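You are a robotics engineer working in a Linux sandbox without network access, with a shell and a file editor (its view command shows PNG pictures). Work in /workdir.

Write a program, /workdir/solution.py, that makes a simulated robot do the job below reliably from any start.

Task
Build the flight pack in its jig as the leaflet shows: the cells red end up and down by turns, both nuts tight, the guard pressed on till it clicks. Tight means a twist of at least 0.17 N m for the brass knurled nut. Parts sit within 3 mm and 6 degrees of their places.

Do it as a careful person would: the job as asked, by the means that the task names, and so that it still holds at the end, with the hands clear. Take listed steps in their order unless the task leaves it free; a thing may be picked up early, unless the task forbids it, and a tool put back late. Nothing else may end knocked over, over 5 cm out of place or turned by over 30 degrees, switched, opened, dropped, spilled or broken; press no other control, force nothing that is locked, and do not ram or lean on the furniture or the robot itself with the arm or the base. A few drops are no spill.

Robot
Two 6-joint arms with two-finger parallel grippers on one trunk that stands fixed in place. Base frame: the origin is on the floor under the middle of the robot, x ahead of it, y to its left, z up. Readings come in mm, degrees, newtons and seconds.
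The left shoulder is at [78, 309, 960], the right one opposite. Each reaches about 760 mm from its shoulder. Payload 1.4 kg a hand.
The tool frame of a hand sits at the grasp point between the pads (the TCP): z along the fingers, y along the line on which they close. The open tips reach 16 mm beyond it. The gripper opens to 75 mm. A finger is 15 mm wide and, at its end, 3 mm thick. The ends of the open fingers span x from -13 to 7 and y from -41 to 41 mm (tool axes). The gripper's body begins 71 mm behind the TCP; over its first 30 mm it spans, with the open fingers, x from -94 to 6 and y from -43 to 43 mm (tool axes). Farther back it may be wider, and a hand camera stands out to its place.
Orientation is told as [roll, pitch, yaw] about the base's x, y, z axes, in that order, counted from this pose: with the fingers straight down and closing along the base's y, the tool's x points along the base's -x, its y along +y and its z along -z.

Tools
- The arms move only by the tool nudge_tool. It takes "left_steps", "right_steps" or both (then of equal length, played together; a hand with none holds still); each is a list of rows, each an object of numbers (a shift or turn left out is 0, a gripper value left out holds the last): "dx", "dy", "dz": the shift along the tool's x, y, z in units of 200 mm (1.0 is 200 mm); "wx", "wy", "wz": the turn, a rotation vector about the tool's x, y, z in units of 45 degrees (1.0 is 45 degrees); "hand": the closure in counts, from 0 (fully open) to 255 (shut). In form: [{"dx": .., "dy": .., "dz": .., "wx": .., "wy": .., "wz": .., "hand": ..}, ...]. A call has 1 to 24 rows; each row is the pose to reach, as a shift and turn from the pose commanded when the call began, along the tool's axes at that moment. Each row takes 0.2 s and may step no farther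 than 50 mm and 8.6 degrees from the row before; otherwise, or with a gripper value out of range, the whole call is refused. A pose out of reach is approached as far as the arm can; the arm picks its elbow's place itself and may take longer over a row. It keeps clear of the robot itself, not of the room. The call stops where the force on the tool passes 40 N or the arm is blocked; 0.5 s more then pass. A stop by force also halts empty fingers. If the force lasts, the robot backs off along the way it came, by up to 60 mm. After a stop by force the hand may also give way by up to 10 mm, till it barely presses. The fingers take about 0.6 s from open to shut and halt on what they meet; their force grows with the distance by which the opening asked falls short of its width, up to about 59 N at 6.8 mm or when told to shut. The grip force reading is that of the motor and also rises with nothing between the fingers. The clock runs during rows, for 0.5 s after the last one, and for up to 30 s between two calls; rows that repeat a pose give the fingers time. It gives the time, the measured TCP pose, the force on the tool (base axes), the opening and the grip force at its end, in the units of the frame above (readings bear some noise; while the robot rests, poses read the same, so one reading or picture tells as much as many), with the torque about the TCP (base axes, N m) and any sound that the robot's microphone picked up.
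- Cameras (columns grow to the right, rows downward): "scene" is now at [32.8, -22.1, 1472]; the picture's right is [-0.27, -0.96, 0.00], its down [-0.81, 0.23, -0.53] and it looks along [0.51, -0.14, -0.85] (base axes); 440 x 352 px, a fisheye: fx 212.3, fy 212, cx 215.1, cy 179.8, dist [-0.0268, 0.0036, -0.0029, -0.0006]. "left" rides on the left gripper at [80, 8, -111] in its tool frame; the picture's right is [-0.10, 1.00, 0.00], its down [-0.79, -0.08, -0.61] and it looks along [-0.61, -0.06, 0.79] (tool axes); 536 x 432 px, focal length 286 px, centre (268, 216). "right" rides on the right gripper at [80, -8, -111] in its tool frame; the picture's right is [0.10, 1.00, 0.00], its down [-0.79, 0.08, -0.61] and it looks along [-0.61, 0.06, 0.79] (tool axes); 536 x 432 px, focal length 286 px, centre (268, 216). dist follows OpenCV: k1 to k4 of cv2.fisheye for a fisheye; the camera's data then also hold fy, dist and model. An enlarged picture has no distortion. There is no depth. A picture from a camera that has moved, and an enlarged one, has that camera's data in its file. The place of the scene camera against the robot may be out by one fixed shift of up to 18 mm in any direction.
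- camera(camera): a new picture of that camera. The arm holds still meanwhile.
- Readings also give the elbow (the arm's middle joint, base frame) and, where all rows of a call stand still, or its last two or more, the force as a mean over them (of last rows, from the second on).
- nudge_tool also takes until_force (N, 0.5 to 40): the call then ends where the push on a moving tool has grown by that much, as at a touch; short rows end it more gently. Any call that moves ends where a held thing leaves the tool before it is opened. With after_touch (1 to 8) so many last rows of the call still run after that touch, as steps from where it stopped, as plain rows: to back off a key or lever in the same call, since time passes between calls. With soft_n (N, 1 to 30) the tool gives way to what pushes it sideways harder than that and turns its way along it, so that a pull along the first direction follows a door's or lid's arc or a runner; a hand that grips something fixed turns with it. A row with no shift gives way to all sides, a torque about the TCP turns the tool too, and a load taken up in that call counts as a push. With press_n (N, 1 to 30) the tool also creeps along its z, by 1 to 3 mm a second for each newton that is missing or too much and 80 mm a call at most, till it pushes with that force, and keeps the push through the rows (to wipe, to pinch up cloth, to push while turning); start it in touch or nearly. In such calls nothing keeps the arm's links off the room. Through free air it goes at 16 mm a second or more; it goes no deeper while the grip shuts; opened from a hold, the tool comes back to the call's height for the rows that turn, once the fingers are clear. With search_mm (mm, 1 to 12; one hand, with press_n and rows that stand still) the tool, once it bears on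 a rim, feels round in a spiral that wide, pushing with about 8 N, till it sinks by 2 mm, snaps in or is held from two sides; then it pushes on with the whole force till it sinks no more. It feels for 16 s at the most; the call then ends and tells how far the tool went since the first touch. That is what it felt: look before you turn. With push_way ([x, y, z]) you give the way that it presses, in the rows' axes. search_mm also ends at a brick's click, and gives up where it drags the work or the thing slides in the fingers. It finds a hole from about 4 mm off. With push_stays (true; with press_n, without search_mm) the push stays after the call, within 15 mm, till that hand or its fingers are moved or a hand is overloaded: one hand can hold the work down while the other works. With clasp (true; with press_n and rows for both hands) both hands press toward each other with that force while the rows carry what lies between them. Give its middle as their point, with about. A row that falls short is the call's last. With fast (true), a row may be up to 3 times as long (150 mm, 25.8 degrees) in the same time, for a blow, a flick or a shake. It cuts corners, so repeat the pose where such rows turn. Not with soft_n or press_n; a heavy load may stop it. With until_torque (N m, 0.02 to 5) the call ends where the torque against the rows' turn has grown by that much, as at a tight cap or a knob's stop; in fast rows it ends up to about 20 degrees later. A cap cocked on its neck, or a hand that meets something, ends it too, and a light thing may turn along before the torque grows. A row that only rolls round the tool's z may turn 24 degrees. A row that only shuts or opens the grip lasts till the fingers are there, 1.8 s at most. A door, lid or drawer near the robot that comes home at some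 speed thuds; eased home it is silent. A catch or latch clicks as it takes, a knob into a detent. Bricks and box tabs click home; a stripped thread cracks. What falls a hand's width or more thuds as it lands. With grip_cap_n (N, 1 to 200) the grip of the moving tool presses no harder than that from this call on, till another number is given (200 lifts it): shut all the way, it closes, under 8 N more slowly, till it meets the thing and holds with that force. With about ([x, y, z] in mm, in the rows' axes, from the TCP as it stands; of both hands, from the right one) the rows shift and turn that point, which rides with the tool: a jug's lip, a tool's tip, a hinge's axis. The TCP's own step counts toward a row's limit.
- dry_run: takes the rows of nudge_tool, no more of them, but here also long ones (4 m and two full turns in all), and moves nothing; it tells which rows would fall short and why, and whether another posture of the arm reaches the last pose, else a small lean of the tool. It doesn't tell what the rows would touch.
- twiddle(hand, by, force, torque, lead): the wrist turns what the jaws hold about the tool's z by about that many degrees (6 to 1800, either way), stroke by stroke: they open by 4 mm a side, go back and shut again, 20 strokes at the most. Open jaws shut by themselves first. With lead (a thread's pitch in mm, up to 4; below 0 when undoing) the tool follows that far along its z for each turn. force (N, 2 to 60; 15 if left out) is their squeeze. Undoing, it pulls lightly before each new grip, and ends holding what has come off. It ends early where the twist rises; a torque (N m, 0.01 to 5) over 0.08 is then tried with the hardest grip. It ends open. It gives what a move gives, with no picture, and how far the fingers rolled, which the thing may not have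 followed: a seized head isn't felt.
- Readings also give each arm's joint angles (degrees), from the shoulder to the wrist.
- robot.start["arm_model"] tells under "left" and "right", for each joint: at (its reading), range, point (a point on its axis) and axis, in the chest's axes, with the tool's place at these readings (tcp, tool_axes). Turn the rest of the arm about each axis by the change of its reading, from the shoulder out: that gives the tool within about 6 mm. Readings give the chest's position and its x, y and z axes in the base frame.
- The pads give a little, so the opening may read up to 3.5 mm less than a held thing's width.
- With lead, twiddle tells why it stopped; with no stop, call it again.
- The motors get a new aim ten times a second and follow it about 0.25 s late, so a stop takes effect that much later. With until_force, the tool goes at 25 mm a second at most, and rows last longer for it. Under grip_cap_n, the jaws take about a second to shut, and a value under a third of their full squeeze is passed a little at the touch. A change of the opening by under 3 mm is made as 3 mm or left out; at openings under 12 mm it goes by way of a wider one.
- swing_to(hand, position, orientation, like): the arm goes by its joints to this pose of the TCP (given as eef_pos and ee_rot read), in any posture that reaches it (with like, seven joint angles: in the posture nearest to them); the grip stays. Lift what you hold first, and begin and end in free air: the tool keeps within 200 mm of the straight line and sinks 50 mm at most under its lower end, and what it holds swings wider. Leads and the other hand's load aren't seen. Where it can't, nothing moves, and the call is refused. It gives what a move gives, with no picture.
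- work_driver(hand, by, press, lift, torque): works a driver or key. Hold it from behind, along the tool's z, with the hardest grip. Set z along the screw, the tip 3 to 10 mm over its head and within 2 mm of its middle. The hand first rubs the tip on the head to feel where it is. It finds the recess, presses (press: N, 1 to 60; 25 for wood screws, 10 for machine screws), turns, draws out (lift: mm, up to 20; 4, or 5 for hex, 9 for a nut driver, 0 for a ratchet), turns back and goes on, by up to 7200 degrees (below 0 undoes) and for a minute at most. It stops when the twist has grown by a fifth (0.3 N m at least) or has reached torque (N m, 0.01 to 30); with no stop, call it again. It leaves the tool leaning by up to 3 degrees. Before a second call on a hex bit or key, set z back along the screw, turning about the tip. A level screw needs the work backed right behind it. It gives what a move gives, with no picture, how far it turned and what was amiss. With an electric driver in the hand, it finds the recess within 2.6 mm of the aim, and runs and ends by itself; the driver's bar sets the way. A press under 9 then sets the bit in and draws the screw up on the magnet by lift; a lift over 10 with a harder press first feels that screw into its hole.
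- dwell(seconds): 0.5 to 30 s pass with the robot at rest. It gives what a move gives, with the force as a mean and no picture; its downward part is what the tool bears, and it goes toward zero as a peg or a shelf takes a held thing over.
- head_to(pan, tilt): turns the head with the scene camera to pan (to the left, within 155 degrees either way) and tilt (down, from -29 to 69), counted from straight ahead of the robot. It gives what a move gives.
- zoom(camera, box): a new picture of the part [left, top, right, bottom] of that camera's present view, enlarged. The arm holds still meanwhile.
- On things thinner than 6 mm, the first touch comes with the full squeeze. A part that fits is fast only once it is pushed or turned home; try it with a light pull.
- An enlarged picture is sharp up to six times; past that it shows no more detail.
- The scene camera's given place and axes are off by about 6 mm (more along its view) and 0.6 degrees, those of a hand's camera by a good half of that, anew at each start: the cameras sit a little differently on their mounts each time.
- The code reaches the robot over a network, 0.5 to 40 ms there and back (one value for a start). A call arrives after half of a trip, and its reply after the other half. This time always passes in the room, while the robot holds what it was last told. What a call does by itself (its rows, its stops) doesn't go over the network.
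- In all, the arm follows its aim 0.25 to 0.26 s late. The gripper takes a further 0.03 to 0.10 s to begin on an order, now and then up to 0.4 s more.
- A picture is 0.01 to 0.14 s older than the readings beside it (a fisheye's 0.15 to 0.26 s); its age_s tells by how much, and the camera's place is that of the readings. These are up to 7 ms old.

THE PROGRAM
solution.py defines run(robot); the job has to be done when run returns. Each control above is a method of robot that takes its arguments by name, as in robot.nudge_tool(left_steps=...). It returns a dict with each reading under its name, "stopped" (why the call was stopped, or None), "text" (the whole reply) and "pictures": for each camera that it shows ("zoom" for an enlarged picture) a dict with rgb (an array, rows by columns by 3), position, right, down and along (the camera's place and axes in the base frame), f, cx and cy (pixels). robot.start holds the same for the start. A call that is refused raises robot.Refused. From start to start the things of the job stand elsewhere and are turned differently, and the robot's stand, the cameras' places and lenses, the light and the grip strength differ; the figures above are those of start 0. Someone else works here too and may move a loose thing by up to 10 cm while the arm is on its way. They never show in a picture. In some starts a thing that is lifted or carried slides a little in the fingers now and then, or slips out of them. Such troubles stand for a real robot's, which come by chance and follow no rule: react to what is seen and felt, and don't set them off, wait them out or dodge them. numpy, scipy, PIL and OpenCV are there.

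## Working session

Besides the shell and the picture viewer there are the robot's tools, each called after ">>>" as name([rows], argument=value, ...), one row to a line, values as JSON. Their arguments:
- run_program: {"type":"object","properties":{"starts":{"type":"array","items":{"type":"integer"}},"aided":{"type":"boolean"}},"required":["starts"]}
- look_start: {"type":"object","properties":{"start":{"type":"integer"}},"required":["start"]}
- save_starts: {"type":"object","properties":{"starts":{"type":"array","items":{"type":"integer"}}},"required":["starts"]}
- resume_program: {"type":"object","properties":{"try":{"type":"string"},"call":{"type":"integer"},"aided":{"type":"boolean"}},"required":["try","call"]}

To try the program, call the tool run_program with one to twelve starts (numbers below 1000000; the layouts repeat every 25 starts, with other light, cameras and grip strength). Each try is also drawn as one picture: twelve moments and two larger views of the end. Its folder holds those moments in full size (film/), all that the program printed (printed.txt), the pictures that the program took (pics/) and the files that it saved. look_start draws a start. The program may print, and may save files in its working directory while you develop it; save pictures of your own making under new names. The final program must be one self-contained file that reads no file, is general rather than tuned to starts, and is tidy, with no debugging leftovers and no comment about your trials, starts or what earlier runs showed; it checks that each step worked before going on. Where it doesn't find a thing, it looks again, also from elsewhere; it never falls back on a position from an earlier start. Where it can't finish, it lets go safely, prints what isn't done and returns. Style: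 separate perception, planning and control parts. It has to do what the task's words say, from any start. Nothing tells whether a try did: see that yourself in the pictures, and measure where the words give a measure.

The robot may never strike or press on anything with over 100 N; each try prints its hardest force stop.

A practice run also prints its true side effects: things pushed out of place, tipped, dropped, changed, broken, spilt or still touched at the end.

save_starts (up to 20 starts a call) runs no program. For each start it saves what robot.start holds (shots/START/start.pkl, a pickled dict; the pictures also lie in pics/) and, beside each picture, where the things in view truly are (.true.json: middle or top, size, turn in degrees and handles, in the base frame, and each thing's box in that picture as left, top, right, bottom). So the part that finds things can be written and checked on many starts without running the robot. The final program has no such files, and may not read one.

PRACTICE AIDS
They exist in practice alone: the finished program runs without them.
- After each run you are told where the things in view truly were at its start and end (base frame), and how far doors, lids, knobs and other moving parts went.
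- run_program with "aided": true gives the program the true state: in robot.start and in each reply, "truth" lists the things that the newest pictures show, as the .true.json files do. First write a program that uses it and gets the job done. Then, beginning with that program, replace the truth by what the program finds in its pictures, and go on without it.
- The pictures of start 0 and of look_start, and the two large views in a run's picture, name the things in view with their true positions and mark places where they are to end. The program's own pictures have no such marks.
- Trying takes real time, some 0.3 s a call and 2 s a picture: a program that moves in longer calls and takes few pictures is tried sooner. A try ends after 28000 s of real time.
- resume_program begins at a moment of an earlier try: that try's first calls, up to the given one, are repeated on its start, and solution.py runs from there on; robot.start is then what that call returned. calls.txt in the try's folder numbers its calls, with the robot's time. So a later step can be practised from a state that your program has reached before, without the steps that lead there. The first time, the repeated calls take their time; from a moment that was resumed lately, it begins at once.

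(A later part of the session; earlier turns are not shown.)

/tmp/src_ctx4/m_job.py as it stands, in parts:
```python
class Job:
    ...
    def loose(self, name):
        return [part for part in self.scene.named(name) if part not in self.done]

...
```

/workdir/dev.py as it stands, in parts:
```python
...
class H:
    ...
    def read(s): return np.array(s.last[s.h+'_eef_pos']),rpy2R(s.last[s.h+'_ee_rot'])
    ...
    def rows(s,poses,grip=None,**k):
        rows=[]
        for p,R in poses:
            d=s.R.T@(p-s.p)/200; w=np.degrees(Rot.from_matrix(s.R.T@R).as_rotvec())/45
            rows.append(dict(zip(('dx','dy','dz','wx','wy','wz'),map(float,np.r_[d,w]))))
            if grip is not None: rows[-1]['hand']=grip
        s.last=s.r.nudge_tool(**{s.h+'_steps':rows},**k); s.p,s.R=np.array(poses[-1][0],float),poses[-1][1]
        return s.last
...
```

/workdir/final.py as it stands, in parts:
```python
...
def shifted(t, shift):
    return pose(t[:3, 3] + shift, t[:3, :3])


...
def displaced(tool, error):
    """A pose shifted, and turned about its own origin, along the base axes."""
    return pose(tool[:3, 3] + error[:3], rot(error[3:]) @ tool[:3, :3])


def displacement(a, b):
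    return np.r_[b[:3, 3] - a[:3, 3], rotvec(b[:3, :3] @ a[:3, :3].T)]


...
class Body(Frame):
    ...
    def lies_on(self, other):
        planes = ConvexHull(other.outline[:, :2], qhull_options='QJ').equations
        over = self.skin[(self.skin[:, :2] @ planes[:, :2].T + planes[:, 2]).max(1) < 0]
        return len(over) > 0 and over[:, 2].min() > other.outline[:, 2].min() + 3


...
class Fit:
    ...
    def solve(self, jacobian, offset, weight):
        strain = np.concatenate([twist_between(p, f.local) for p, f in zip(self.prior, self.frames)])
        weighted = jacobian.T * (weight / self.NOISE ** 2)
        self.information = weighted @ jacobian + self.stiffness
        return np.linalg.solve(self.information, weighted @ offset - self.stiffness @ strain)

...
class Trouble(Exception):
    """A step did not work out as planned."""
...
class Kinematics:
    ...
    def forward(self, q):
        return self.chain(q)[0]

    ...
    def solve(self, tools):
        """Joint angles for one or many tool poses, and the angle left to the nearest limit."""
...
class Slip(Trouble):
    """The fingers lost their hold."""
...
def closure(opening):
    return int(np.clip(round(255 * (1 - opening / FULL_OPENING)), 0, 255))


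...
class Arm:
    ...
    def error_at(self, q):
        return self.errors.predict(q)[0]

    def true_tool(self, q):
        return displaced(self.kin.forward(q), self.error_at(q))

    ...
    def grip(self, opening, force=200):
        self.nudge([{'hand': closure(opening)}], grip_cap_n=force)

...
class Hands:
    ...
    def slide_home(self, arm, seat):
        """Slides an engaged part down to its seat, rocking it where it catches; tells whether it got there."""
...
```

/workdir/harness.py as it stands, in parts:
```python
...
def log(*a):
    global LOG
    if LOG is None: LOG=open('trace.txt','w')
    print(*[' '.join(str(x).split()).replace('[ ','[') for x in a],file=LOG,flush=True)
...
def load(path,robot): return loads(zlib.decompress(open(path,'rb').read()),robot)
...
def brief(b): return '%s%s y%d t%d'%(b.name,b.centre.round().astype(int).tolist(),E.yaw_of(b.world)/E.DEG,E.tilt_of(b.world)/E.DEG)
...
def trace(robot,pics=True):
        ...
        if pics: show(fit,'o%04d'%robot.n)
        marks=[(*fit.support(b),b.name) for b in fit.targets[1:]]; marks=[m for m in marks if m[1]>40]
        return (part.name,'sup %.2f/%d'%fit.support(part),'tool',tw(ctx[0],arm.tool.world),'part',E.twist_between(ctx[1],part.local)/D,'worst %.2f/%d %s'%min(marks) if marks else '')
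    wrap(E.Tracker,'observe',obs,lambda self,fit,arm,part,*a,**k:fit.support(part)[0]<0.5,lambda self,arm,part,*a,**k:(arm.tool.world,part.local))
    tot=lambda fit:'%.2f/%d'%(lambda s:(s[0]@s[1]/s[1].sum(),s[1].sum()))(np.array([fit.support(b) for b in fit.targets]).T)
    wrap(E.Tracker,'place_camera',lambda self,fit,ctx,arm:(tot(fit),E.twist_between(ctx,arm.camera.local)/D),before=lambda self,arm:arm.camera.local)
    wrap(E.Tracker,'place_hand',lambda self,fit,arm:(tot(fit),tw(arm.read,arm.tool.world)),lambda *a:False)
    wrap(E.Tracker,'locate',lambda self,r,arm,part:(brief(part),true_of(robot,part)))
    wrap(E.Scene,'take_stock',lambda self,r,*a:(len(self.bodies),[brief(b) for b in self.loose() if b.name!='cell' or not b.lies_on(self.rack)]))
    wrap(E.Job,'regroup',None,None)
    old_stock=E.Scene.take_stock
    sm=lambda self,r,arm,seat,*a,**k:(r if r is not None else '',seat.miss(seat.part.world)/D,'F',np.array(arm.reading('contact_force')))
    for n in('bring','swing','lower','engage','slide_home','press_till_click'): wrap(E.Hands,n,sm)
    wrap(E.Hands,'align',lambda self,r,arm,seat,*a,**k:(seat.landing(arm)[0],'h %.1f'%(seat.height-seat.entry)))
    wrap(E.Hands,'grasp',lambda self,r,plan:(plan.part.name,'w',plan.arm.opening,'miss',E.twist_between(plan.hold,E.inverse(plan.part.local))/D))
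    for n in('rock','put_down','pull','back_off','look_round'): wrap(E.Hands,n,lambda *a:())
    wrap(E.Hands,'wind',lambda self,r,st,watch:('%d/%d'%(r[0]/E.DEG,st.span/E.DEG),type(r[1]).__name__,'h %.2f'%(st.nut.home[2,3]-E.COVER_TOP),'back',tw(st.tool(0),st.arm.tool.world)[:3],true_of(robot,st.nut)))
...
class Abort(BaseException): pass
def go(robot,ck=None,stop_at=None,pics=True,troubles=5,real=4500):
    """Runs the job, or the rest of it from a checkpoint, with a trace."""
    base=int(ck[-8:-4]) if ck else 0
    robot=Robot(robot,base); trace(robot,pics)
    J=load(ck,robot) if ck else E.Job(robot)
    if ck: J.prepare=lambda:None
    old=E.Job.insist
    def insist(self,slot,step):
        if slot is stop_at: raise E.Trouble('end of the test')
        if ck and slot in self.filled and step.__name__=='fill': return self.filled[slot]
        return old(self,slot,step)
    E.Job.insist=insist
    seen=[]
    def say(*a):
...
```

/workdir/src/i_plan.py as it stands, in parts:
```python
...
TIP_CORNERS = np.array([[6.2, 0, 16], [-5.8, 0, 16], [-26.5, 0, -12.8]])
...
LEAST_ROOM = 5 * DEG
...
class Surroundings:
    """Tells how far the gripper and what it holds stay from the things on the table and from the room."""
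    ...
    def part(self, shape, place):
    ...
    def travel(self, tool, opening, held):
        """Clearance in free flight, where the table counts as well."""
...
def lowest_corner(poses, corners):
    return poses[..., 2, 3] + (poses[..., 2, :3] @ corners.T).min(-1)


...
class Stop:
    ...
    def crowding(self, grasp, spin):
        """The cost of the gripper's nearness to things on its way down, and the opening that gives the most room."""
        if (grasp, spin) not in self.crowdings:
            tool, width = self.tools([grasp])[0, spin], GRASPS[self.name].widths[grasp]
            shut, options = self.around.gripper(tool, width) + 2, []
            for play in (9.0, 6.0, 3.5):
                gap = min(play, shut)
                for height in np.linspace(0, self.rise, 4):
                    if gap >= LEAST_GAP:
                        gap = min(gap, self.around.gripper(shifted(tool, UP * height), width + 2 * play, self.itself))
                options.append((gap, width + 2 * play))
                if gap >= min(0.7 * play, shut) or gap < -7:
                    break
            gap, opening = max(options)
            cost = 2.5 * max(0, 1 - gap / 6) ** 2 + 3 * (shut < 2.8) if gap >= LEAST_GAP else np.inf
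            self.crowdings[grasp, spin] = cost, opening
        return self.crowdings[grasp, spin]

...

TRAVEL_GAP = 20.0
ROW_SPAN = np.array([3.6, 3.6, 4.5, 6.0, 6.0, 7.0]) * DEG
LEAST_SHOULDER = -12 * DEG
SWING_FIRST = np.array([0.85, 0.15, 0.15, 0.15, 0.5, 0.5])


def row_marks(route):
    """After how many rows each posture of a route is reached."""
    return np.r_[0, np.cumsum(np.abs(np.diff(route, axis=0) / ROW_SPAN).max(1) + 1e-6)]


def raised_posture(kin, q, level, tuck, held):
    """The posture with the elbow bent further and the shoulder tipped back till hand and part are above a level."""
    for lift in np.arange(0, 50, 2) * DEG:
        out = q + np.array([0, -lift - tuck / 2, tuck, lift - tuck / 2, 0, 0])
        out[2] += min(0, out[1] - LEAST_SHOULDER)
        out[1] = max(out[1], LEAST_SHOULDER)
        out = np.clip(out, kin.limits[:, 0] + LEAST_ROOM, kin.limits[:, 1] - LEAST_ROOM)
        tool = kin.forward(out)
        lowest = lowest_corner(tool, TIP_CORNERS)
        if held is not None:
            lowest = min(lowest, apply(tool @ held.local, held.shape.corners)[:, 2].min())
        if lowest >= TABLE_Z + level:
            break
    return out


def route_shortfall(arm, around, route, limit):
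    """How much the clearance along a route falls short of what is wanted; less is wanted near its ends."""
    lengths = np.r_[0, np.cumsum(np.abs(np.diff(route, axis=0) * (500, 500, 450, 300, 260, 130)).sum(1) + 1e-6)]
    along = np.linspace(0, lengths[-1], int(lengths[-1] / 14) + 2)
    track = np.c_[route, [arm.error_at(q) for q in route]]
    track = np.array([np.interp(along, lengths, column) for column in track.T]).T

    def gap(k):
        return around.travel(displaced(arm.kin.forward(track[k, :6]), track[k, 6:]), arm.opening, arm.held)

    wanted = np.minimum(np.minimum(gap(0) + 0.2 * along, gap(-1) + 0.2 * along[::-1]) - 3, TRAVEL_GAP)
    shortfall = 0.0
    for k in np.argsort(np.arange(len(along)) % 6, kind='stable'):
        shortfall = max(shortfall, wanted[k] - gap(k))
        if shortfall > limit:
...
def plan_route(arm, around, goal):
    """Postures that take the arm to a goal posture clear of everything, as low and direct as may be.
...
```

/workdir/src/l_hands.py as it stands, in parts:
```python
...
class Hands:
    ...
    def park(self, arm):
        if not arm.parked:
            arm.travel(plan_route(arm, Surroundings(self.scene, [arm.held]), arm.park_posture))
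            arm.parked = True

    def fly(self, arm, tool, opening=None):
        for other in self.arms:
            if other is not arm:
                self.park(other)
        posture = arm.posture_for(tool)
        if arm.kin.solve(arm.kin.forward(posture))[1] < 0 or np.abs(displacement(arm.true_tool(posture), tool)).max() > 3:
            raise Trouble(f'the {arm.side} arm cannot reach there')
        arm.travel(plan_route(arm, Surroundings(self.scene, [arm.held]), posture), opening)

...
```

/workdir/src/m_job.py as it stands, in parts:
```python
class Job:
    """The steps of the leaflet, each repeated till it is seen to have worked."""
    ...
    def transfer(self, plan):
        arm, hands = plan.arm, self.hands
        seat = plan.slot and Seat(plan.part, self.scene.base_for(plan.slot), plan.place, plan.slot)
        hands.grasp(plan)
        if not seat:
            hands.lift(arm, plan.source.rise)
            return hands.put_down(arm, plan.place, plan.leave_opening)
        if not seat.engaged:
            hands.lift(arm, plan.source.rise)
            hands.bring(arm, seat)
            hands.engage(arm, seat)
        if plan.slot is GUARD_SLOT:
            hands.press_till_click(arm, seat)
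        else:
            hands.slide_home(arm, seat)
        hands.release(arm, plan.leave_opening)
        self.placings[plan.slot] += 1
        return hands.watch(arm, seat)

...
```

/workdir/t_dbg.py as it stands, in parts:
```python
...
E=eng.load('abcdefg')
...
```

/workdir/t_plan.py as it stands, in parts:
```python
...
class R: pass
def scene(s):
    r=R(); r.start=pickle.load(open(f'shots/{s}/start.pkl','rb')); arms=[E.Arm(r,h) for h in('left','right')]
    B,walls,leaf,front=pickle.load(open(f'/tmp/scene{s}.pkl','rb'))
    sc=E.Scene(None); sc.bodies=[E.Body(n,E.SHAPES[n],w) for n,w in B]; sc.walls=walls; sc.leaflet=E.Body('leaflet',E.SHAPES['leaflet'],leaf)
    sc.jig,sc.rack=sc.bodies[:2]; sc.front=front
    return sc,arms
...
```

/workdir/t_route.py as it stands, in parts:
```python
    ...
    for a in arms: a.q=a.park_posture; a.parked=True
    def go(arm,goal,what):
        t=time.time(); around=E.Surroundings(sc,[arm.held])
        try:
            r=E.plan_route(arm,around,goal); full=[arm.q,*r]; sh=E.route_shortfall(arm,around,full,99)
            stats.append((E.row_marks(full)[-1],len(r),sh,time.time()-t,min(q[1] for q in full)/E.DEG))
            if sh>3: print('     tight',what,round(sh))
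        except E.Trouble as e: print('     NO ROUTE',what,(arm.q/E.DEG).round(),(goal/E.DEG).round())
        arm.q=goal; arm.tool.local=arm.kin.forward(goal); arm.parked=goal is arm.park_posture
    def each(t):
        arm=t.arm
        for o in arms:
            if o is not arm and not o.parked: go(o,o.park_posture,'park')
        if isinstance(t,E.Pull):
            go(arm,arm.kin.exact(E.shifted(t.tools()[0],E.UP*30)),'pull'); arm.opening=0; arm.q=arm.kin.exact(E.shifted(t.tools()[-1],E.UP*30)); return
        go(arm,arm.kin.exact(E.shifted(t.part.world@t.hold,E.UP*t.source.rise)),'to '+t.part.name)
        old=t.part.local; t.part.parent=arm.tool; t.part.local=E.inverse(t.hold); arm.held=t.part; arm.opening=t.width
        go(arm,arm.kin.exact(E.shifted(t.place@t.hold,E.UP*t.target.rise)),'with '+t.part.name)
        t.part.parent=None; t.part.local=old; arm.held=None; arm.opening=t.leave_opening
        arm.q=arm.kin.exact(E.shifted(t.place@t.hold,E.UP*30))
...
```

```bash
cd /workdir; python3 - <<'E'
def sub(path, old, new):
    s=open(path).read(); assert s.count(old)==1,(path,old,s.count(old)); open(path,'w').write(s.replace(old,new))
P='src/i_plan.py'
s=open(P).read()
i=s.index('TRAVEL_GAP = 20.0')
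s=s[:i]+'''ROW_SPAN = np.array([3.6, 3.6, 4.5, 6.0, 6.0, 7.0]) * DEG


def row_marks(route):
    """After how many rows each posture of a route is reached."""
    return np.r_[0, np.cumsum(np.abs(np.diff(route, axis=0) / ROW_SPAN).max(1) + 1e-6)]


class Router:
    """Finds postures that take an arm, with its fingers at that opening, clear of everything."""

    GAP, MOST_SHORTFALL = 20.0, 12.0
    LEAST_SHOULDER = -12 * DEG
    LEVERS = np.array([500, 500, 450, 300, 260, 130])
    SWING_FIRST = np.array([0.85, 0.15, 0.15, 0.15, 0.5, 0.5])

    def __init__(self, arm, scene, opening=None):
        self.arm, self.kin, self.around = arm, arm.kin, Surroundings(scene, [arm.held])
        self.opening = arm.opening if opening is None else opening

    def raised(self, q, level, tuck):
        """The posture with the elbow bent further and the shoulder tipped back till all is above a level."""
        held, limits = self.arm.held, self.kin.limits
        for lift in np.arange(0, 50, 2) * DEG:
            out = q + np.array([0, -lift - tuck / 2, tuck, lift - tuck / 2, 0, 0])
            out[2] += min(0, out[1] - self.LEAST_SHOULDER)
            out[1] = max(out[1], self.LEAST_SHOULDER)
            out = np.clip(out, limits[:, 0] + LEAST_ROOM, limits[:, 1] - LEAST_ROOM)
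            tool = self.kin.forward(out)
            lowest = lowest_corner(tool, TIP_CORNERS)
            if held is not None:
                lowest = min(lowest, lowest_corner(tool @ held.local, held.shape.corners))
            if lowest >= TABLE_Z + level:
                break
        return out

    def arches(self, start, goal):
        """Ways between two postures, the shortest first: direct, and over several levels."""
        routes = [[start, goal]]
        for level, tucks in itertools.product((45, 75, 105, 130, 160, 200), ((0, 0), (20, 0), (0, 20), (35, 35))):
            first, last = (self.raised(q, level, tuck * DEG) for q, tuck in zip((start, goal), tucks))
            inner, outer = sorted((first, last), key=lambda q: q[1])
            corner = inner + (outer - inner) * self.SWING_FIRST
            routes += [[start, first, last, goal], [start, first, corner, last, goal]]
        return sorted(routes, key=lambda route: row_marks(route)[-1])

    def shortfall(self, route, limit, growth=0.2):
        """How much the clearance along a route falls short of what is wanted, which grows away from its ends."""
        lengths = np.r_[0, np.cumsum(np.abs(np.diff(route, axis=0) * self.LEVERS).sum(1) + 1e-6)]
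        along = np.linspace(0, lengths[-1], int(lengths[-1] / 14) + 2)
        track = np.c_[route, [self.arm.error_at(q) for q in route]]
        track = np.array([np.interp(along, lengths, column) for column in track.T]).T

        def gap(k):
            tool = displaced(self.kin.forward(track[k, :6]), track[k, 6:])
            return self.around.travel(tool, self.opening, self.arm.held)

        wanted = np.minimum(np.minimum(gap(0) + growth * along, gap(-1) + growth * along[::-1]) - 3, self.GAP)
        shortfall = 0.0
        for k in np.argsort(np.arange(len(along)) % 6, kind='stable'):
            shortfall = max(shortfall, wanted[k] - gap(k))
            if shortfall > limit:
                break
        return shortfall

    def upright(self, q, rise):
        """The posture with the hand that much higher, and the shortfall on the way up to it."""
        if not rise:
            return q, 0.0
        top, room = self.kin.solve(shifted(self.kin.forward(q), UP * rise))
        return top, self.shortfall([q, top], np.inf, 0) * 3 if room > 2 * DEG else np.inf

    def plan(self, goal):
        """The most direct route with room enough; in tight places it begins or ends straight up or down."""
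        best, limit = None, self.MOST_SHORTFALL
        for rises in ((0, 0), (0, 60), (60, 0), (60, 60), (30, 30)):
            ends, shortfalls = zip(*map(self.upright, (self.arm.q, goal), rises))
            for route in self.arches(*ends) if limit > max(4, *shortfalls) else []:
                shortfall = max(self.shortfall(route, limit), *shortfalls)
                if shortfall < limit:
                    best, limit = [*route, goal], shortfall
                if limit <= max(shortfalls):
                    break
        if best is None:
            raise Trouble('no clear way for the arm')
        return best
'''
open(P,'w').write(s)
H='src/l_hands.py'
sub(H,"arm.travel(plan_route(arm, Surroundings(self.scene, [arm.held]), arm.park_posture))","arm.travel(Router(arm, self.scene).plan(arm.park_posture))")
sub(H,"""        if arm.kin.solve(arm.kin.forward(posture))[1] < 0 or np.abs(displacement(arm.true_tool(posture), tool)).max() > 3:
""","""        miss = displacement(arm.true_tool(posture), tool)
        if arm.kin.solve(arm.kin.forward(posture))[1] < 0 or np.abs(miss).max() > 3:
""")
sub(H,"arm.travel(plan_route(arm, Surroundings(self.scene, [arm.held]), posture), opening)","arm.travel(Router(arm, self.scene, opening).plan(posture), opening)")
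sub('t_route.py',"""    def go(arm,goal,what):
        t=time.time(); around=E.Surroundings(sc,[arm.held])""","""    def go(arm,goal,what,opening=None):
        t=time.time(); R=E.Router(arm,sc,opening)""")
sub('t_route.py',"r=E.plan_route(arm,around,goal); full=[arm.q,*r]; sh=E.route_shortfall(arm,around,full,99)","r=R.plan(goal); full=[arm.q,*r]; sh=R.shortfall(r[:-1],99)")
sub('t_route.py',"'pull');","'pull',0);")
sub('t_route.py',"'to '+t.part.name)","'to '+t.part.name,t.take_opening)")
E
cat t_plan.py t_scene.py; ls /tmp/scene*.pkl | wc -l; (python3 t_route.py 0 1 2 3 4 5 6 7 8 9 > /tmp/r1.txt 2>&1 & python3 t_route.py 10 11 12 13 14 15 16 17 18 19 > /tmp/r2.txt 2>&1; wait); cat /tmp/r1.txt /tmp/r2.txt
```

```text
import pickle,numpy as np,time,sys
from harness import E,desc
class R: pass
def scene(s):
    r=R(); r.start=pickle.load(open(f'shots/{s}/start.pkl','rb')); arms=[E.Arm(r,h) for h in('left','right')]
    B,walls,leaf,front=pickle.load(open(f'/tmp/scene{s}.pkl','rb'))
    sc=E.Scene(None); sc.bodies=[E.Body(n,E.SHAPES[n],w) for n,w in B]; sc.walls=walls; sc.leaflet=E.Body('leaflet',E.SHAPES['leaflet'],leaf)
    sc.jig,sc.rack=sc.bodies[:2]; sc.front=front
    return sc,arms
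def play(sc,arms,slots,verbose=False,each=None):
    P=E.Planner(sc,arms); legs=0
    for slot in slots:
        for leg in range(6):
            t0=time.time()
            try: t=P.next_move(slot)
            except E.Trouble as e: print('   FAIL',e,'%.0fs'%(time.time()-t0),[(b.centre.round(),round(E.yaw_of(b.world)/E.DEG)) for b in sc.loose(slot.name)]); break
            b=t.part; legs+=1
            if verbose or not t.slot or t.cost>7: print('  ',b.name,b.centre[:2].round(),round(E.yaw_of(b.world)/E.DEG),desc(t),'%.1fs'%(time.time()-t0))
            if each: each(t)
            b.local=t.places()[-1] if isinstance(t,E.Pull) else t.place
            if t.slot: b.attach(sc.base_for(slot)); break
    return legs
if __name__=='__main__':
  for s in map(int,[a for a in sys.argv[1:] if a!='v']):
    t0=time.time(); sc,arms=scene(s); print('start',s,sc.jig.world[:2,3].round()); legs=play(sc,arms,E.SLOTS,'v' in sys.argv)
    out=[]
    for nut in sc.named('nut'):
        if nut.parent is None: continue
        st=E.plan_stroke(arms,nut,E.Surroundings(sc,[nut]))
        out.append((st.arm.side,round(st.span/E.DEG),round(np.degrees(np.arccos(-st.hold[2,2])))))
    print('   legs',legs,'strokes',out,'%.0fs'%(time.time()-t0))
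import eng,pickle,numpy as np,cv2,glob,json,time,sys
from mont import mont
from ortho import ortho
from t_dbg import E,mk
def truth(s):
    th={}
    for f in glob.glob(f'shots/{s}/pics/*.true.json'):
        for t in json.load(open(f))['things']: th[(t['name'],tuple(t['centre']))]=t
    if s>=10:
        for t in pickle.load(open(f'runs/034_start{s}/truth.pkl','rb')): th[(t['name'],tuple(t['centre']))]=t
    return list(th.values())
NM=dict(cell='lithium cell',shell='cell shell',spacer='orange spacer frame',board='green contact board',cover='blue pack cover',nut='brass knurled nut',guard='red connector guard')
ims=[];ST={}
for s in map(int,sys.argv[1:]):
    sc,views=mk(s)
    t0=time.time(); sc.survey(0,58); T=truth(s)
    pickle.dump(([(b.name,b.world) for b in sc.bodies],sc.walls,sc.leaflet.world,sc.front),open(f'/tmp/scene{s}.pkl','wb'))
    rows=[]
    for b in sc.bodies:
        c=[t for t in T if t['name']==NM.get(b.name)]
        if c:
            t=min(c,key=lambda t:np.linalg.norm(t['centre']-b.centre))
            rows.append((b.name,b.centre-t['centre'],E.wrap(E.yaw_of(b.world)-t['yaw']*E.DEG,2*np.pi/(E.SYMMETRY[b.name] or 1e9))/E.DEG,E.tilt_of(b.world)/E.DEG-t['tilt']))
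    m=np.median([r[1] for r in rows],0)
    print(s,'%.1fs'%(time.time()-t0),len(sc.bodies),'front %.0f'%(sc.front-sc.jig.world[0,3]),'off',m,[(r[0],(r[1]-m).round(1).tolist(),round(r[2]),round(r[3])) for r in rows if np.abs(r[1]-m).max()>2.5 or abs(r[2])>2 or abs(r[3])>2])
20
start 0 [ 562.0 -109.0]
   cell [566.0 179.0] 91 VIA [465.0  -0.0] l 8.9 (l20 y-9 rm18 op18) (l19 y-35 rm22 op18) x0 4.9s
   cell [567.0 127.0] 91 VIA [451.0 -75.0] l 8.2 (l25 y-19 rm20 op18) (l24 y-41 rm19 op18) x0 2.0s
   cover [ 654.0 -378.0] 93 PULL r 15.1 (l40 y0 rm16 op0) [ 70.0 -13.5] ang 30 2.4s
   legs 16 flights 35 rows 685, plan 13s, min j2 0 strokes [('right', 125, 45), ('right', 145, 25)] 25s
start 1 [529.0 -77.0]
   cell [538.0 158.0] 90 -> l 8.4 (l44 y29 rm34 op18) (l44 y-90 rm12 op18) x0 0.6s
   cell [482.0 210.0] 90 -> r 7.9 (l44 y49 rm8 op18) (l45 y89 rm21 op18) x0 0.4s
   cell [538.0 210.0] 90 VIA [442.0   3.0] l 3.8 (l-5 y89 rm18 op18) (l-5 y64 rm19 op18) x0 2.4s
   board [ 625.0 -295.0] -31 -> r 8.0 (l44 y59 rm6 op18) (l44 y0 rm38 op18) x26 0.0s
     tight to board 6
     tight with board 7
   guard [450.0 282.0] 101 -> l 8.3 (l45 y10 rm33 op17) (l44 y0 rm8 op17) x0 0.0s
   legs 14 flights 35 rows 733, plan 17s, min j2 -12 strokes [('right', 170, 10), ('left', 125, 40)] 23s
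start 2 [554.0  34.0]
     tight park 4
   cell [563.0 321.0] 90 -> l 9.9 (l-29 y109 rm19 op18) (l-29 y89 rm8 op18) x0 4.0s
   cell [563.0 269.0] 90 VIA [401.0 -13.0] l 6.5 (l-10 y-110 rm16 op18) (l-9 y-142 rm24 op18) x0 2.3s
   cover [ 620.0 -200.0] -86 PULL r 17.3 (l34 y3 rm17 op0) [70.0 13.5] ang 30 2.6s
   cover [ 600.0 -196.0] -116 VIA [445.0   6.0] r 8.1 (l30 y63 rm14 op12) (l29 y72 rm31 op18) x0 1.7s
   legs 16 flights 34 rows 687, plan 15s, min j2 -12 strokes [('right', 125, 40), ('left', 135, 30)] 29s
start 3 [556.0 -45.0]
   cell [510.0 242.0] 90 -> l 10.6 (l-34 y-120 rm21 op18) (l-35 y89 rm5 op18) x0 6.1s
   cell [565.0 189.0] 90 VIA [420.0 125.0] l 8.8 (l-15 y99 rm15 op18) (l-15 y-121 rm34 op18) x0 2.6s
   cell [566.0 241.0] 90 VIA [413.0  51.0] l 5.5 (l19 y-10 rm21 op18) (l20 y21 rm32 op18) x0 2.2s
   cover [ 671.0 -342.0] -90 PULL r 12.0 (l49 y2 rm19 op0) [-70.0  13.5] ang 45 2.3s
     tight pull 4
   cover [ 643.0 -353.0] -45 VIA [ 459.0 -317.0] r 8.2 (l30 y-45 rm14 op18) (l30 y-82 rm26 op18) x-29 1.7s
   guard [502.0 331.0] 55 -> l 7.5 (l44 y-34 rm45 op17) (l45 y0 rm10 op11) x0 0.0s
   legs 17 flights 40 rows 790, plan 15s, min j2 0 strokes [('right', 140, 30), ('left', 125, 45)] 33s
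start 4 [521.0 145.0]
     tight with cell 3
   board [ 624.0 -106.0] 97 VIA [387.0  81.0] r 8.6 (l30 y6 rm7 op7) (l29 y7 rm24 op18) x25 1.8s
   cover [ 556.0 -148.0] -109 VIA [406.0  72.0] r 4.9 (l14 y71 rm16 op12) (l14 y73 rm23 op18) x29 2.6s
   legs 15 flights 34 rows 708, plan 10s, min j2 -10 strokes [('left', 170, 5), ('left', 145, 25)] 18s
start 5 [534.0  -0.0]
   shell [434.0  50.0] 78 VIA [416.0  21.0] l 7.6 (l4 y-101 rm24 op18) (l4 y64 rm18 op18) x0 5.4s
   cell [546.0 287.0] 89 VIA [400.0  55.0] l 5.1 (l-4 y99 rm18 op18) (l-5 y-115 rm28 op18) x0 2.5s
   legs 15 flights 32 rows 727, plan 13s, min j2 -12 strokes [('right', 140, 30), ('left', 140, 30)] 25s
start 6 [521.0  -6.0]
     tight with cell 3
   cell [474.0 281.0] 90 VIA [377.0  20.0] l 4.8 (l0 y70 rm28 op18) (l0 y44 rm29 op18) x0 2.6s
   FAIL no cover was found 0s []
   legs 13 flights 31 rows 598, plan 11s, min j2 -12 strokes [('left', 145, 25), ('right', 150, 20)] 17s
start 7 [558.0  35.0]
   shell [447.0 -88.0] -125 -> r 7.5 (l40 y54 rm42 op18) (l40 y90 rm9 op18) x59 0.0s
     tight to shell 4
     tight park 6
   cell [566.0 322.0] 90 -> l 10.2 (l-30 y110 rm19 op18) (l-29 y90 rm8 op18) x0 4.0s
   cell [566.0 270.0] 90 VIA [411.0   9.0] l 7.1 (l-10 y-109 rm16 op18) (l-9 y48 rm21 op18) x0 2.6s
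   board [ 562.0 -261.0] 35 VIA [ 411.0 -370.0] r 10.8 (l-14 y124 rm7 op18) (l-14 y-7 rm22 op18) x26 1.9s
   cover [ 664.0 -289.0] -160 VIA [410.0 -12.0] r 9.4 (l30 y20 rm16 op18) (l29 y82 rm39 op18) x29 1.5s
   guard [588.0 383.0] 15 VIA [461.0 160.0] l 8.2 (l20 y15 rm16 op18) (l20 y63 rm31 op18) x0 1.1s
   legs 17 flights 39 rows 827, plan 13s, min j2 -12 strokes [('right', 125, 45), ('left', 140, 35)] 28s
start 8 [519.0 143.0]
   board [414.0  69.0] 147 VIA [377.0 363.0] l 4.8 (l-1 y-123 rm35 op18) (l0 y-8 rm41 op18) x25 3.6s
   cover [ 628.0 -162.0] 23 VIA [375.0 101.0] r 5.3 (l25 y23 rm17 op18) (l24 y89 rm28 op18) x-30 2.5s
   legs 15 flights 32 rows 686, plan 10s, min j2 -10 strokes [('left', 140, 20), ('left', 170, 5)] 19s
start 9 [515.0  75.0]
   board [ 615.0 -190.0] -42 -> r 7.0 (l47 y47 rm26 op18) (l40 y0 rm19 op7) x26 0.0s
   cover [ 628.0 -164.0] -62 PULL r 8.9 (l39 y9 rm13 op0) [52.0 13.5] ang 45 2.9s
   legs 14 flights 29 rows 529, plan 9s, min j2 -3 strokes [('left', 125, 35), ('left', 170, 5)] 16s
start 10 [554.0  24.0]
     tight park 4
   cell [565.0 259.0] 89 -> l 11.0 (l39 y59 rm23 op18) (l40 y-80 rm14 op18) x0 3.9s
   cell [566.0 311.0] 89 VIA [398.0 -13.0] l 6.4 (l-10 y109 rm16 op18) (l-10 y-142 rm24 op18) x0 2.3s
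   cover [ 616.0 -324.0] 74 PULL r 11.0 (l50 y-28 rm31 op0) [-52.0 -13.5] ang 30 2.5s
   cover [ 595.0 -312.0] 44 VIA [394.0 112.0] r 8.2 (l19 y43 rm15 op18) (l20 y90 rm18 op18) x-14 1.6s
   legs 16 flights 34 rows 791, plan 14s, min j2 -10 strokes [('left', 130, 30), ('right', 135, 45)] 28s
start 11 [485.0 101.0]
     tight with cell 3
   cover [ 611.0 -148.0] -57 PULL r 9.4 (l35 y22 rm20 op0) [-70.0  13.5] ang 30 3.3s
     tight pull 5
   cover [ 598.0 -163.0] -27 -> l 8.1 (l40 y-27 rm8 op18) (l39 y-90 rm29 op18) x-71 0.0s
   legs 14 flights 29 rows 572, plan 12s, min j2 -12 strokes [('left', 155, 15), ('left', 170, 0)] 19s
start 12 [526.0 -72.0]
   cell [536.0 163.0] 90 -> l 7.9 (l44 y-70 rm31 op18) (l44 y-90 rm13 op18) x0 0.6s
   cell [536.0 215.0] 90 VIA [425.0  31.0] l 5.5 (l-5 y-110 rm19 op18) (l-5 y54 rm23 op18) x0 2.8s
   cell [480.0 216.0] 90 -> r 7.2 (l50 y49 rm13 op18) (l50 y89 rm24 op18) x0 0.1s
   cover [ 581.0 -412.0] 15 VIA [ 399.0 -149.0] r 5.2 (l19 y14 rm19 op18) (l19 y94 rm42 op18) x-14 2.1s
   guard [390.0 232.0] 102 -> l 7.5 (l44 y12 rm23 op17) (l44 y0 rm10 op17) x0 0.0s
   legs 15 flights 35 rows 696, plan 12s, min j2 -12 strokes [('left', 135, 45), ('right', 170, 10)] 20s
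start 13 [559.0 -26.0]
   cell [509.0 261.0] 90 -> l 10.2 (l-34 y-99 rm21 op18) (l-35 y90 rm6 op18) x0 5.8s
   cell [566.0 209.0] 90 VIA [402.0  12.0] l 13.0 (l-15 y100 rm16 op18) (l-14 y57 rm26 op18) x0 4.7s
   cell [402.0  12.0] 48 -> r 9.7 (l-34 y-62 rm26 op18) (l-34 y-89 rm11 op18) x0 3.7s
   cell [565.0 261.0] 90 VIA [407.0 -36.0] l 6.3 (l20 y10 rm21 op18) (l19 y18 rm21 op18) x0 2.1s
   board [ 625.0 -283.0] 0 VIA [ 453.0 -448.0] r 9.6 (l32 y0 rm16 op18) (l29 y-97 rm33 op18) x26 1.4s
   cover [ 663.0 -309.0] 56 VIA [ 417.0 -408.0] r 9.9 (l-30 y-123 rm6 op18) (l-29 y-92 rm24 op18) x-29 1.5s
   legs 17 flights 41 rows 778, plan 15s, min j2 -7 strokes [('left', 115, 35), ('right', 135, 35)] 36s
start 14 [558.0 -29.0]
   shell [ 440.0 -320.0] -67 -> r 7.7 (l-25 y-66 rm11 op18) (l-25 y-90 rm14 op18) x59 0.1s
     tight to shell 4
   cell [510.0 259.0] 90 -> l 10.2 (l-34 y89 rm21 op18) (l-34 y89 rm6 op18) x0 6.2s
   cell [566.0 207.0] 90 VIA [409.0 -13.0] l 12.7 (l-14 y99 rm16 op18) (l-15 y-149 rm20 op18) x0 4.7s
   cell [409.0 -13.0] -160 -> r 9.4 (l-30 y150 rm22 op18) (l-30 y-90 rm10 op18) x0 3.6s
   cell [566.0 259.0] 90 VIA [402.0 -32.0] l 6.0 (l20 y-10 rm21 op18) (l20 y-12 rm27 op18) x0 2.0s
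   board [ 621.0 -341.0] -27 VIA [ 480.0 -434.0] r 10.8 (l28 y-26 rm10 op18) (l34 y-23 rm41 op18) x25 1.4s
   cover [ 603.0 -271.0] -101 -> r 11.4 (l49 y79 rm6 op18) (l50 y89 rm10 op18) x-30 1.3s
   legs 16 flights 39 rows 804, plan 12s, min j2 0 strokes [('left', 115, 35), ('right', 130, 30)] 34s
start 15 [551.0  45.0]
     tight park 4
   cell [557.0 333.0] 90 VIA [404.0  -6.0] l 6.6 (l-9 y110 rm18 op18) (l-10 y-141 rm24 op18) x0 2.3s
   board [ 501.0 -307.0] 47 VIA [ 473.0 -174.0] r 9.2 (l4 y46 rm17 op18) (l0 y-80 rm29 op18) x26 1.2s
   cover [ 669.0 -184.0] -39 PULL r 10.2 (l35 y16 rm15 op0) [-70.0  13.5] ang 30 2.3s
   cover [ 661.0 -203.0] -9 VIA [ 416.0 -207.0] r 10.1 (l30 y-8 rm14 op18) (l29 y91 rm28 op18) x-29 1.7s
   legs 17 flights 38 rows 708, plan 13s, min j2 -10 strokes [('right', 120, 40), ('left', 140, 25)] 25s
start 16 [489.0 114.0]
     tight with cell 3
   board [431.0 -39.0] -176 VIA [387.0  49.0] r 5.2 (l-3 y4 rm17 op18) (l0 y108 rm17 op18) x26 2.6s
   cover [ 595.0 -157.0] -33 -> l 7.3 (l40 y-33 rm12 op18) (l39 y-90 rm28 op18) x-72 0.0s
   legs 14 flights 30 rows 586, plan 9s, min j2 -10 strokes [('left', 170, 0), ('left', 170, 15)] 15s
start 17 [499.0 100.0]
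   board [490.0 -51.0] 89 VIA [360.0  17.0] r 7.2 (l15 y89 rm14 op18) (l14 y80 rm28 op18) x25 3.3s
   spacer [ 418.0 -136.0] 91 VIA [410.0 504.0] l 7.2 (l27 y-89 rm22 op18) (l30 y-29 rm42 op18) x59 5.8s
     tight with cell 3
   legs 15 flights 33 rows 743, plan 11s, min j2 -12 strokes [('left', 170, 0), ('left', 145, 25)] 23s
start 18 [556.0 -41.0]
   cell [509.0 247.0] 90 -> l 10.6 (l-34 y-120 rm21 op18) (l-34 y89 rm5 op18) x0 5.8s
   cell [565.0 194.0] 90 VIA [421.0 -13.0] l 9.1 (l-15 y99 rm15 op18) (l-15 y-146 rm22 op18) x0 5.2s
   cell [565.0 246.0] 90 VIA [401.0 -26.0] l 5.7 (l19 y0 rm21 op18) (l20 y-90 rm26 op18) x0 2.1s
   cover [ 617.0 -263.0] -69 PULL r 15.1 (l35 y0 rm14 op0) [52.0 13.5] ang 45 2.3s
   cover [ 581.0 -262.0] -114 VIA [ 473.0 -426.0] r 9.2 (l30 y66 rm13 op18) (l30 y-103 rm30 op18) x-45 2.3s
   guard [448.0 290.0] 64 -> l 7.3 (l45 y-25 rm35 op17) (l44 y0 rm11 op17) x0 0.0s
   legs 17 flights 40 rows 877, plan 15s, min j2 -12 strokes [('left', 125, 45), ('right', 135, 30)] 36s
start 19 [513.0   1.0]
   board [ 465.0 -117.0] 18 VIA [ 433.0 -446.0] r 6.4 (l1 y108 rm22 op18) (l0 y46 rm27 op18) x26 2.3s
   cell [520.0 237.0] 90 -> l 8.2 (l39 y70 rm24 op18) (l40 y-89 rm12 op18) x0 0.3s
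   cover [ 593.0 -279.0] 71 VIA [ 376.0 -120.0] r 7.4 (l-5 y-109 rm11 op18) (l-4 y98 rm35 op18) x-14 2.7s
   legs 15 flights 35 rows 712, plan 10s, min j2 0 strokes [('left', 155, 15), ('right', 150, 15)] 19s
```

```bash
cd /workdir; python3 - <<'E'
def sub(path, old, new):
    s=open(path).read(); assert s.count(old)==1,(path,old,s.count(old)); open(path,'w').write(s.replace(old,new))
sub('src/i_plan.py',"+ 3 * (shut < 2.8)","+ 1.2 * (shut < 2.8)")
sub('src/m_job.py',"""        else:
            hands.slide_home(arm, seat)
""","""        elif not hands.slide_home(arm, seat):
            self.scene.stale = True
""")
sub('harness.py',"def go(robot,ck=None,stop_at=None,pics=True,troubles=5,real=4500):",'''def inject(drops):
    """Opens the fingers part way along chosen carries: drops = {name: [fraction or None for each carry]}."""
    old_travel,old_nudge=E.Arm.travel,E.Arm.nudge; left=[None]
    def travel(self,route,opening=None):
        todo=drops.get(self.held.name) if self.held is not None else None
        f=todo.pop(0) if todo else None
        left[0]=None if f is None else int(f*(E.row_marks(np.array([self.q,*route]))[-1]+4))
        try: return old_travel(self,route,opening)
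        finally: left[0]=None
    def nudge(self,rows,**k):
        if left[0] is not None:
            if left[0]<len(rows):
                n=left[0]; left[0]=None; rows=[dict(r) for r in rows[:n+2]]
                for r in rows[n:]: r['hand']=E.closure(self.opening+14)
                old_nudge(self,rows,**k); self.grip(0); self.command,self.adrift=self.read,True
                log('## DROP',self.held.name,'from',self.held.centre); raise E.Slip('dropped on purpose')
            left[0]-=len(rows)
        return old_nudge(self,rows,**k)
    E.Arm.travel,E.Arm.nudge=travel,nudge
def start_number(robot):
    import glob
    for p in glob.glob('/workdir/shots/*/start.pkl'):
        s=pickle.load(open(p,'rb'))
        if np.abs(np.array(s['left_eef_pos'])-robot.start['left_eef_pos']).max()<3 and np.abs(np.array(s['right_eef_pos'])-robot.start['right_eef_pos']).max()<3: return int(p.split('/')[-2])
def go(robot,ck=None,stop_at=None,pics=True,troubles=5,real=4500,drops=None):''')
sub('harness.py',"""    J=load(ck,robot) if ck else E.Job(robot)
""","""    if drops: inject(drops)
    J=load(ck,robot) if ck else E.Job(robot)
""")
sub('harness.py',"""(len(self.bodies),[brief(b) for b in self.loose() if b.name!='cell' or not b.lies_on(self.rack)]))""","""(len(self.bodies),[brief(b) for b in self.loose() if b.name!='cell' or not b.lies_on(self.rack)],'\\nTRUTH',[(t['name'].split()[-1],[int(v) for v in t['centre']],int(t['yaw']),int(t['tilt'])) for t in robot.truth or []]))""")
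E
python3 - <<'E'
import sys; sys.path.insert(0,'/workdir')
from harness import *
for s in range(20):
    class R: start=pickle.load(open(f'/workdir/shots/{s}/start.pkl','rb'))
    print(start_number(R),end=' ')
E
cat > solution.py <<'E'
import sys; sys.path.insert(0,'/workdir')
from harness import *
DROPS={6:dict(nut=[0.5,None,0.95],guard=[0.6]),10:dict(nut=[0.8],guard=[0.97]),17:dict(nut=[0.2,None,0.7],guard=[0.3]),19:dict(nut=[None,0.9],guard=[0.8])}
def run(robot): go(robot,troubles=9,drops=DROPS.get(start_number(robot)))
E
```

```text
0 1 2 3 4 5 6 7 8 9 10 11 12 13 14 15 16 17 18 19 
```

>>> run_program(starts=[6,10,17,19], aided=true)

```text
start 6: the program ran to its end; ended at 1843 s after 1319 calls; force stops 0; side effects: pack cover is still touched; picture: runs/041_start6/film.png
truly, at the start (base frame, mm): cell shell middle [394.0, -183.0, 786.0], turned -94.0 degrees; lithium cell middle [478.0, 235.0, 776.0], turned -90.0 degrees; lithium cell middle [478.0, 287.0, 776.0], turned -90.0 degrees; lithium cell middle [534.0, 183.0, 776.0], turned -90.0 degrees; lithium cell middle [534.0, 287.0, 776.0], turned -90.0 degrees; lithium cell middle [478.0, 183.0, 776.0], turned -90.0 degrees; lithium cell middle [534.0, 235.0, 776.0], turned -90.0 degrees; orange spacer frame middle [456.0, -240.0, 745.0], turned -90.0 degrees; green contact board middle [592.0, -270.0, 760.0], turned -67.0 degrees; blue pack cover middle [579.0, -227.0, 745.0], turned -77.0 degrees; red connector guard middle [407.0, 302.0, 747.0], turned 74.0 degrees
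truly, at the end (base frame, mm): cell shell middle [526.0, 0.0, 792.0], turned -90.0 degrees; lithium cell middle [526.0, 54.0, 782.0], turned -100.0 degrees; lithium cell middle [526.0, -53.0, 782.0], turned -151.0 degrees; lithium cell middle [526.0, -11.0, 782.0], turned 150.0 degrees; lithium cell middle [525.0, 11.0, 782.0], turned -57.0 degrees; lithium cell middle [526.0, 32.0, 782.0], turned 131.0 degrees; orange spacer frame middle [526.0, 0.0, 806.0], turned -90.0 degrees; green contact board middle [526.0, 0.0, 825.0], turned -90.0 degrees; blue pack cover middle [526.0, 0.0, 822.0], turned -90.0 degrees; brass knurled nut middle [526.0, -75.0, 834.0], turned 112.0 degrees; brass knurled nut middle [526.0, 75.0, 835.0], turned 16.0 degrees; flight pack leaflet middle [748.0, -3.0, 885.0], turned -86.0 degrees
cell: the cell is caught above its seat
cover: the cover is not where it should be
nut: dropped on purpose
nut: dropped on purpose
nut: the nut is not where it should be
nut: the nut is not between the fingers
nut: the nut is not where it should be
nut: the nut is not where it should be
nut: the nut is not between the fingers
nut: the nut is not between the fingers
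aborted

start 10: the program ran to its end; ended at 1730 s after 1247 calls; force stops 1, the hardest at 40 N; side effects: pack cover is still touched; picture: runs/041_start10/film.png
truly, at the start (base frame, mm): cell shell middle [444.0, -188.0, 786.0], turned -96.0 degrees; lithium cell middle [513.0, 271.0, 776.0], turned -90.0 degrees; lithium cell middle [513.0, 323.0, 776.0], turned -90.0 degrees; lithium cell middle [569.0, 219.0, 776.0], turned -90.0 degrees; lithium cell middle [569.0, 323.0, 776.0], turned -90.0 degrees; lithium cell middle [513.0, 219.0, 776.0], turned -90.0 degrees; lithium cell middle [569.0, 271.0, 776.0], turned -90.0 degrees; orange spacer frame middle [491.0, -204.0, 745.0], turned -90.0 degrees; blue pack cover middle [629.0, -312.0, 745.0], turned -105.0 degrees; brass knurled nut middle [435.0, 239.0, 746.0], turned -76.0 degrees; brass knurled nut middle [458.0, 337.0, 746.0], turned 19.0 degrees; red connector guard middle [406.0, 386.0, 747.0], turned 64.0 degrees
truly, at the end (base frame, mm): cell shell middle [562.0, 36.0, 793.0], turned -90.0 degrees; lithium cell middle [562.0, -18.0, 783.0], turned -129.0 degrees; orange spacer frame middle [563.0, 36.0, 806.0], turned -90.0 degrees; green contact board middle [563.0, 36.0, 826.0], turned -90.0 degrees; blue pack cover middle [562.0, 36.0, 823.0], turned -90.0 degrees; brass knurled nut middle [563.0, -39.0, 834.0], turned -145.0 degrees; brass knurled nut middle [563.0, 111.0, 835.0], turned -65.0 degrees; red connector guard middle [406.0, 386.0, 747.0], turned 64.0 degrees; flight pack leaflet middle [771.0, 32.0, 885.0], turned -89.0 degrees
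cell: the cell is caught above its seat
cover: stopped in row 12 (right hand): the arm was blocked (forearm on something outside); the commanded pose is now the measured one
cover: stopped in row 7 (right hand): the arm was blocked (forearm on something outside); the commanded pose is now the measured one
cover: stopped in row 12 (right hand): the arm was blocked (forearm on something outside); the commanded pose is now the measured one
cover: stopped in row 5 (right hand): the arm was blocked; the commanded pose is now the measured one
cover: stopped in row 8 (right hand): the arm was blocked; the commanded pose is now the measured one
cover: stopped in row 14 (right hand): the force on the tool passed its limit at 40 N (the readings are from after the stop); the commanded pose is now the measured one
cover: stopped in row 11 (right hand): the arm was blocked (forearm on something outside); the commanded pose is now the measured one
nut: dropped on purpose
nut: the nut is not between the fingers
aborted

start 17: the program ran to its end; ended at 1742 s after 1273 calls; force stops 0; side effects: none; picture: runs/041_start17/film.png
truly, at the start (base frame, mm): cell shell middle [387.0, -174.0, 786.0], turned -87.0 degrees; lithium cell middle [442.0, 341.0, 776.0], turned -90.0 degrees; lithium cell middle [442.0, 393.0, 776.0], turned -90.0 degrees; lithium cell middle [498.0, 289.0, 776.0], turned -90.0 degrees; lithium cell middle [442.0, 289.0, 776.0], turned -90.0 degrees; lithium cell middle [498.0, 341.0, 776.0], turned -90.0 degrees; orange spacer frame middle [420.0, -134.0, 745.0], turned -90.0 degrees; green contact board middle [484.0, -45.0, 764.0], turned 90.0 degrees; blue pack cover middle [605.0, -164.0, 745.0], turned 143.0 degrees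; brass knurled nut middle [397.0, 184.0, 746.0], turned -90.0 degrees; brass knurled nut middle [346.0, 372.0, 746.0], turned -62.0 degrees; red connector guard middle [340.0, 425.0, 747.0], turned -170.0 degrees; flight pack leaflet middle [739.0, 106.0, 885.0], turned -90.0 degrees
truly, at the end (base frame, mm): cell shell middle [490.0, 107.0, 792.0], turned -90.0 degrees; lithium cell middle [490.0, 160.0, 782.0], turned -109.0 degrees; lithium cell middle [490.0, 96.0, 782.0], turned 80.0 degrees; lithium cell middle [490.0, 118.0, 782.0], turned -130.0 degrees; lithium cell middle [490.0, 53.0, 782.0], turned 90.0 degrees; lithium cell middle [490.0, 75.0, 782.0], turned -150.0 degrees; lithium cell middle [490.0, 139.0, 782.0], turned 180.0 degrees; orange spacer frame middle [490.0, 107.0, 806.0], turned -90.0 degrees; green contact board middle [490.0, 107.0, 825.0], turned -90.0 degrees; blue pack cover middle [490.0, 107.0, 822.0], turned -90.0 degrees; brass knurled nut middle [490.0, 182.0, 833.0], turned 147.0 degrees; brass knurled nut middle [490.0, 32.0, 833.0], turned -73.0 degrees; red connector guard middle [490.0, 81.0, 835.0], turned 90.0 degrees
shell: stopped in row 4 (right hand): the arm was blocked; the commanded pose is now the measured one
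nut: dropped on purpose
nut: dropped on purpose
guard: dropped on purpose
The flight pack is built.
calls 1273 t 1742.3 real 2594

start 19: the program ran to its end; ended at 1296 s after 1063 calls; force stops 0; side effects: none; picture: runs/041_start19/film.png
truly, at the start (base frame, mm): cell shell middle [403.0, 4.0, 786.0], turned -122.0 degrees; lithium cell middle [478.0, 235.0, 776.0], turned -90.0 degrees; lithium cell middle [478.0, 287.0, 776.0], turned -90.0 degrees; lithium cell middle [534.0, 183.0, 776.0], turned -90.0 degrees; lithium cell middle [534.0, 287.0, 776.0], turned -90.0 degrees; lithium cell middle [448.0, 168.0, 772.0], turned -20.0 degrees; lithium cell middle [534.0, 235.0, 776.0], turned -90.0 degrees; orange spacer frame middle [440.0, -184.0, 745.0], turned -117.0 degrees; green contact board middle [477.0, -119.0, 762.0], turned 18.0 degrees; blue pack cover middle [606.0, -280.0, 745.0], turned 71.0 degrees; brass knurled nut middle [405.0, 146.0, 746.0], turned -162.0 degrees; brass knurled nut middle [410.0, 294.0, 746.0], turned -71.0 degrees; red connector guard middle [467.0, 378.0, 747.0], turned 76.0 degrees
truly, at the end (base frame, mm): cell shell middle [526.0, 0.0, 792.0], turned -90.0 degrees; lithium cell middle [526.0, 55.0, 782.0], turned 80.0 degrees; lithium cell middle [526.0, 32.0, 782.0], turned 180.0 degrees; lithium cell middle [526.0, 11.0, 782.0], turned 60.0 degrees; orange spacer frame middle [526.0, 1.0, 806.0], turned -90.0 degrees; green contact board middle [526.0, 1.0, 825.0], turned -90.0 degrees; blue pack cover middle [526.0, 1.0, 822.0], turned -90.0 degrees; brass knurled nut middle [627.0, -220.0, 746.0], turned -41.0 degrees; brass knurled nut middle [526.0, 75.0, 835.0], turned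 -179.0 degrees; red connector guard middle [467.0, 378.0, 747.0], turned 76.0 degrees; flight pack leaflet middle [774.0, 0.0, 885.0], turned -90.0 degrees
shell: stopped in row 16 (right hand): the arm was blocked; the commanded pose is now the measured one
shell: stopped in row 4 (right hand): the arm was blocked; the commanded pose is now the measured one
cover: stopped in row 20 (right hand): the arm was blocked; the commanded pose is now the measured one
cover: stopped in row 8 (right hand): the arm was blocked; the commanded pose is now the measured one
cover: stopped in row 24 (right hand): the arm was blocked; the commanded pose is now the measured one
cover: stopped in row 12 (right hand): the arm was blocked (forearm on something outside); the commanded pose is now the measured one
cover: stopped in row 5 (right hand): the arm was blocked (forearm on something outside); the commanded pose is now the measured one
cover: stopped in row 7 (right hand): the arm was blocked; the commanded pose is now the measured one
nut: dropped on purpose
nut: the nut is not where it should be
aborted
```

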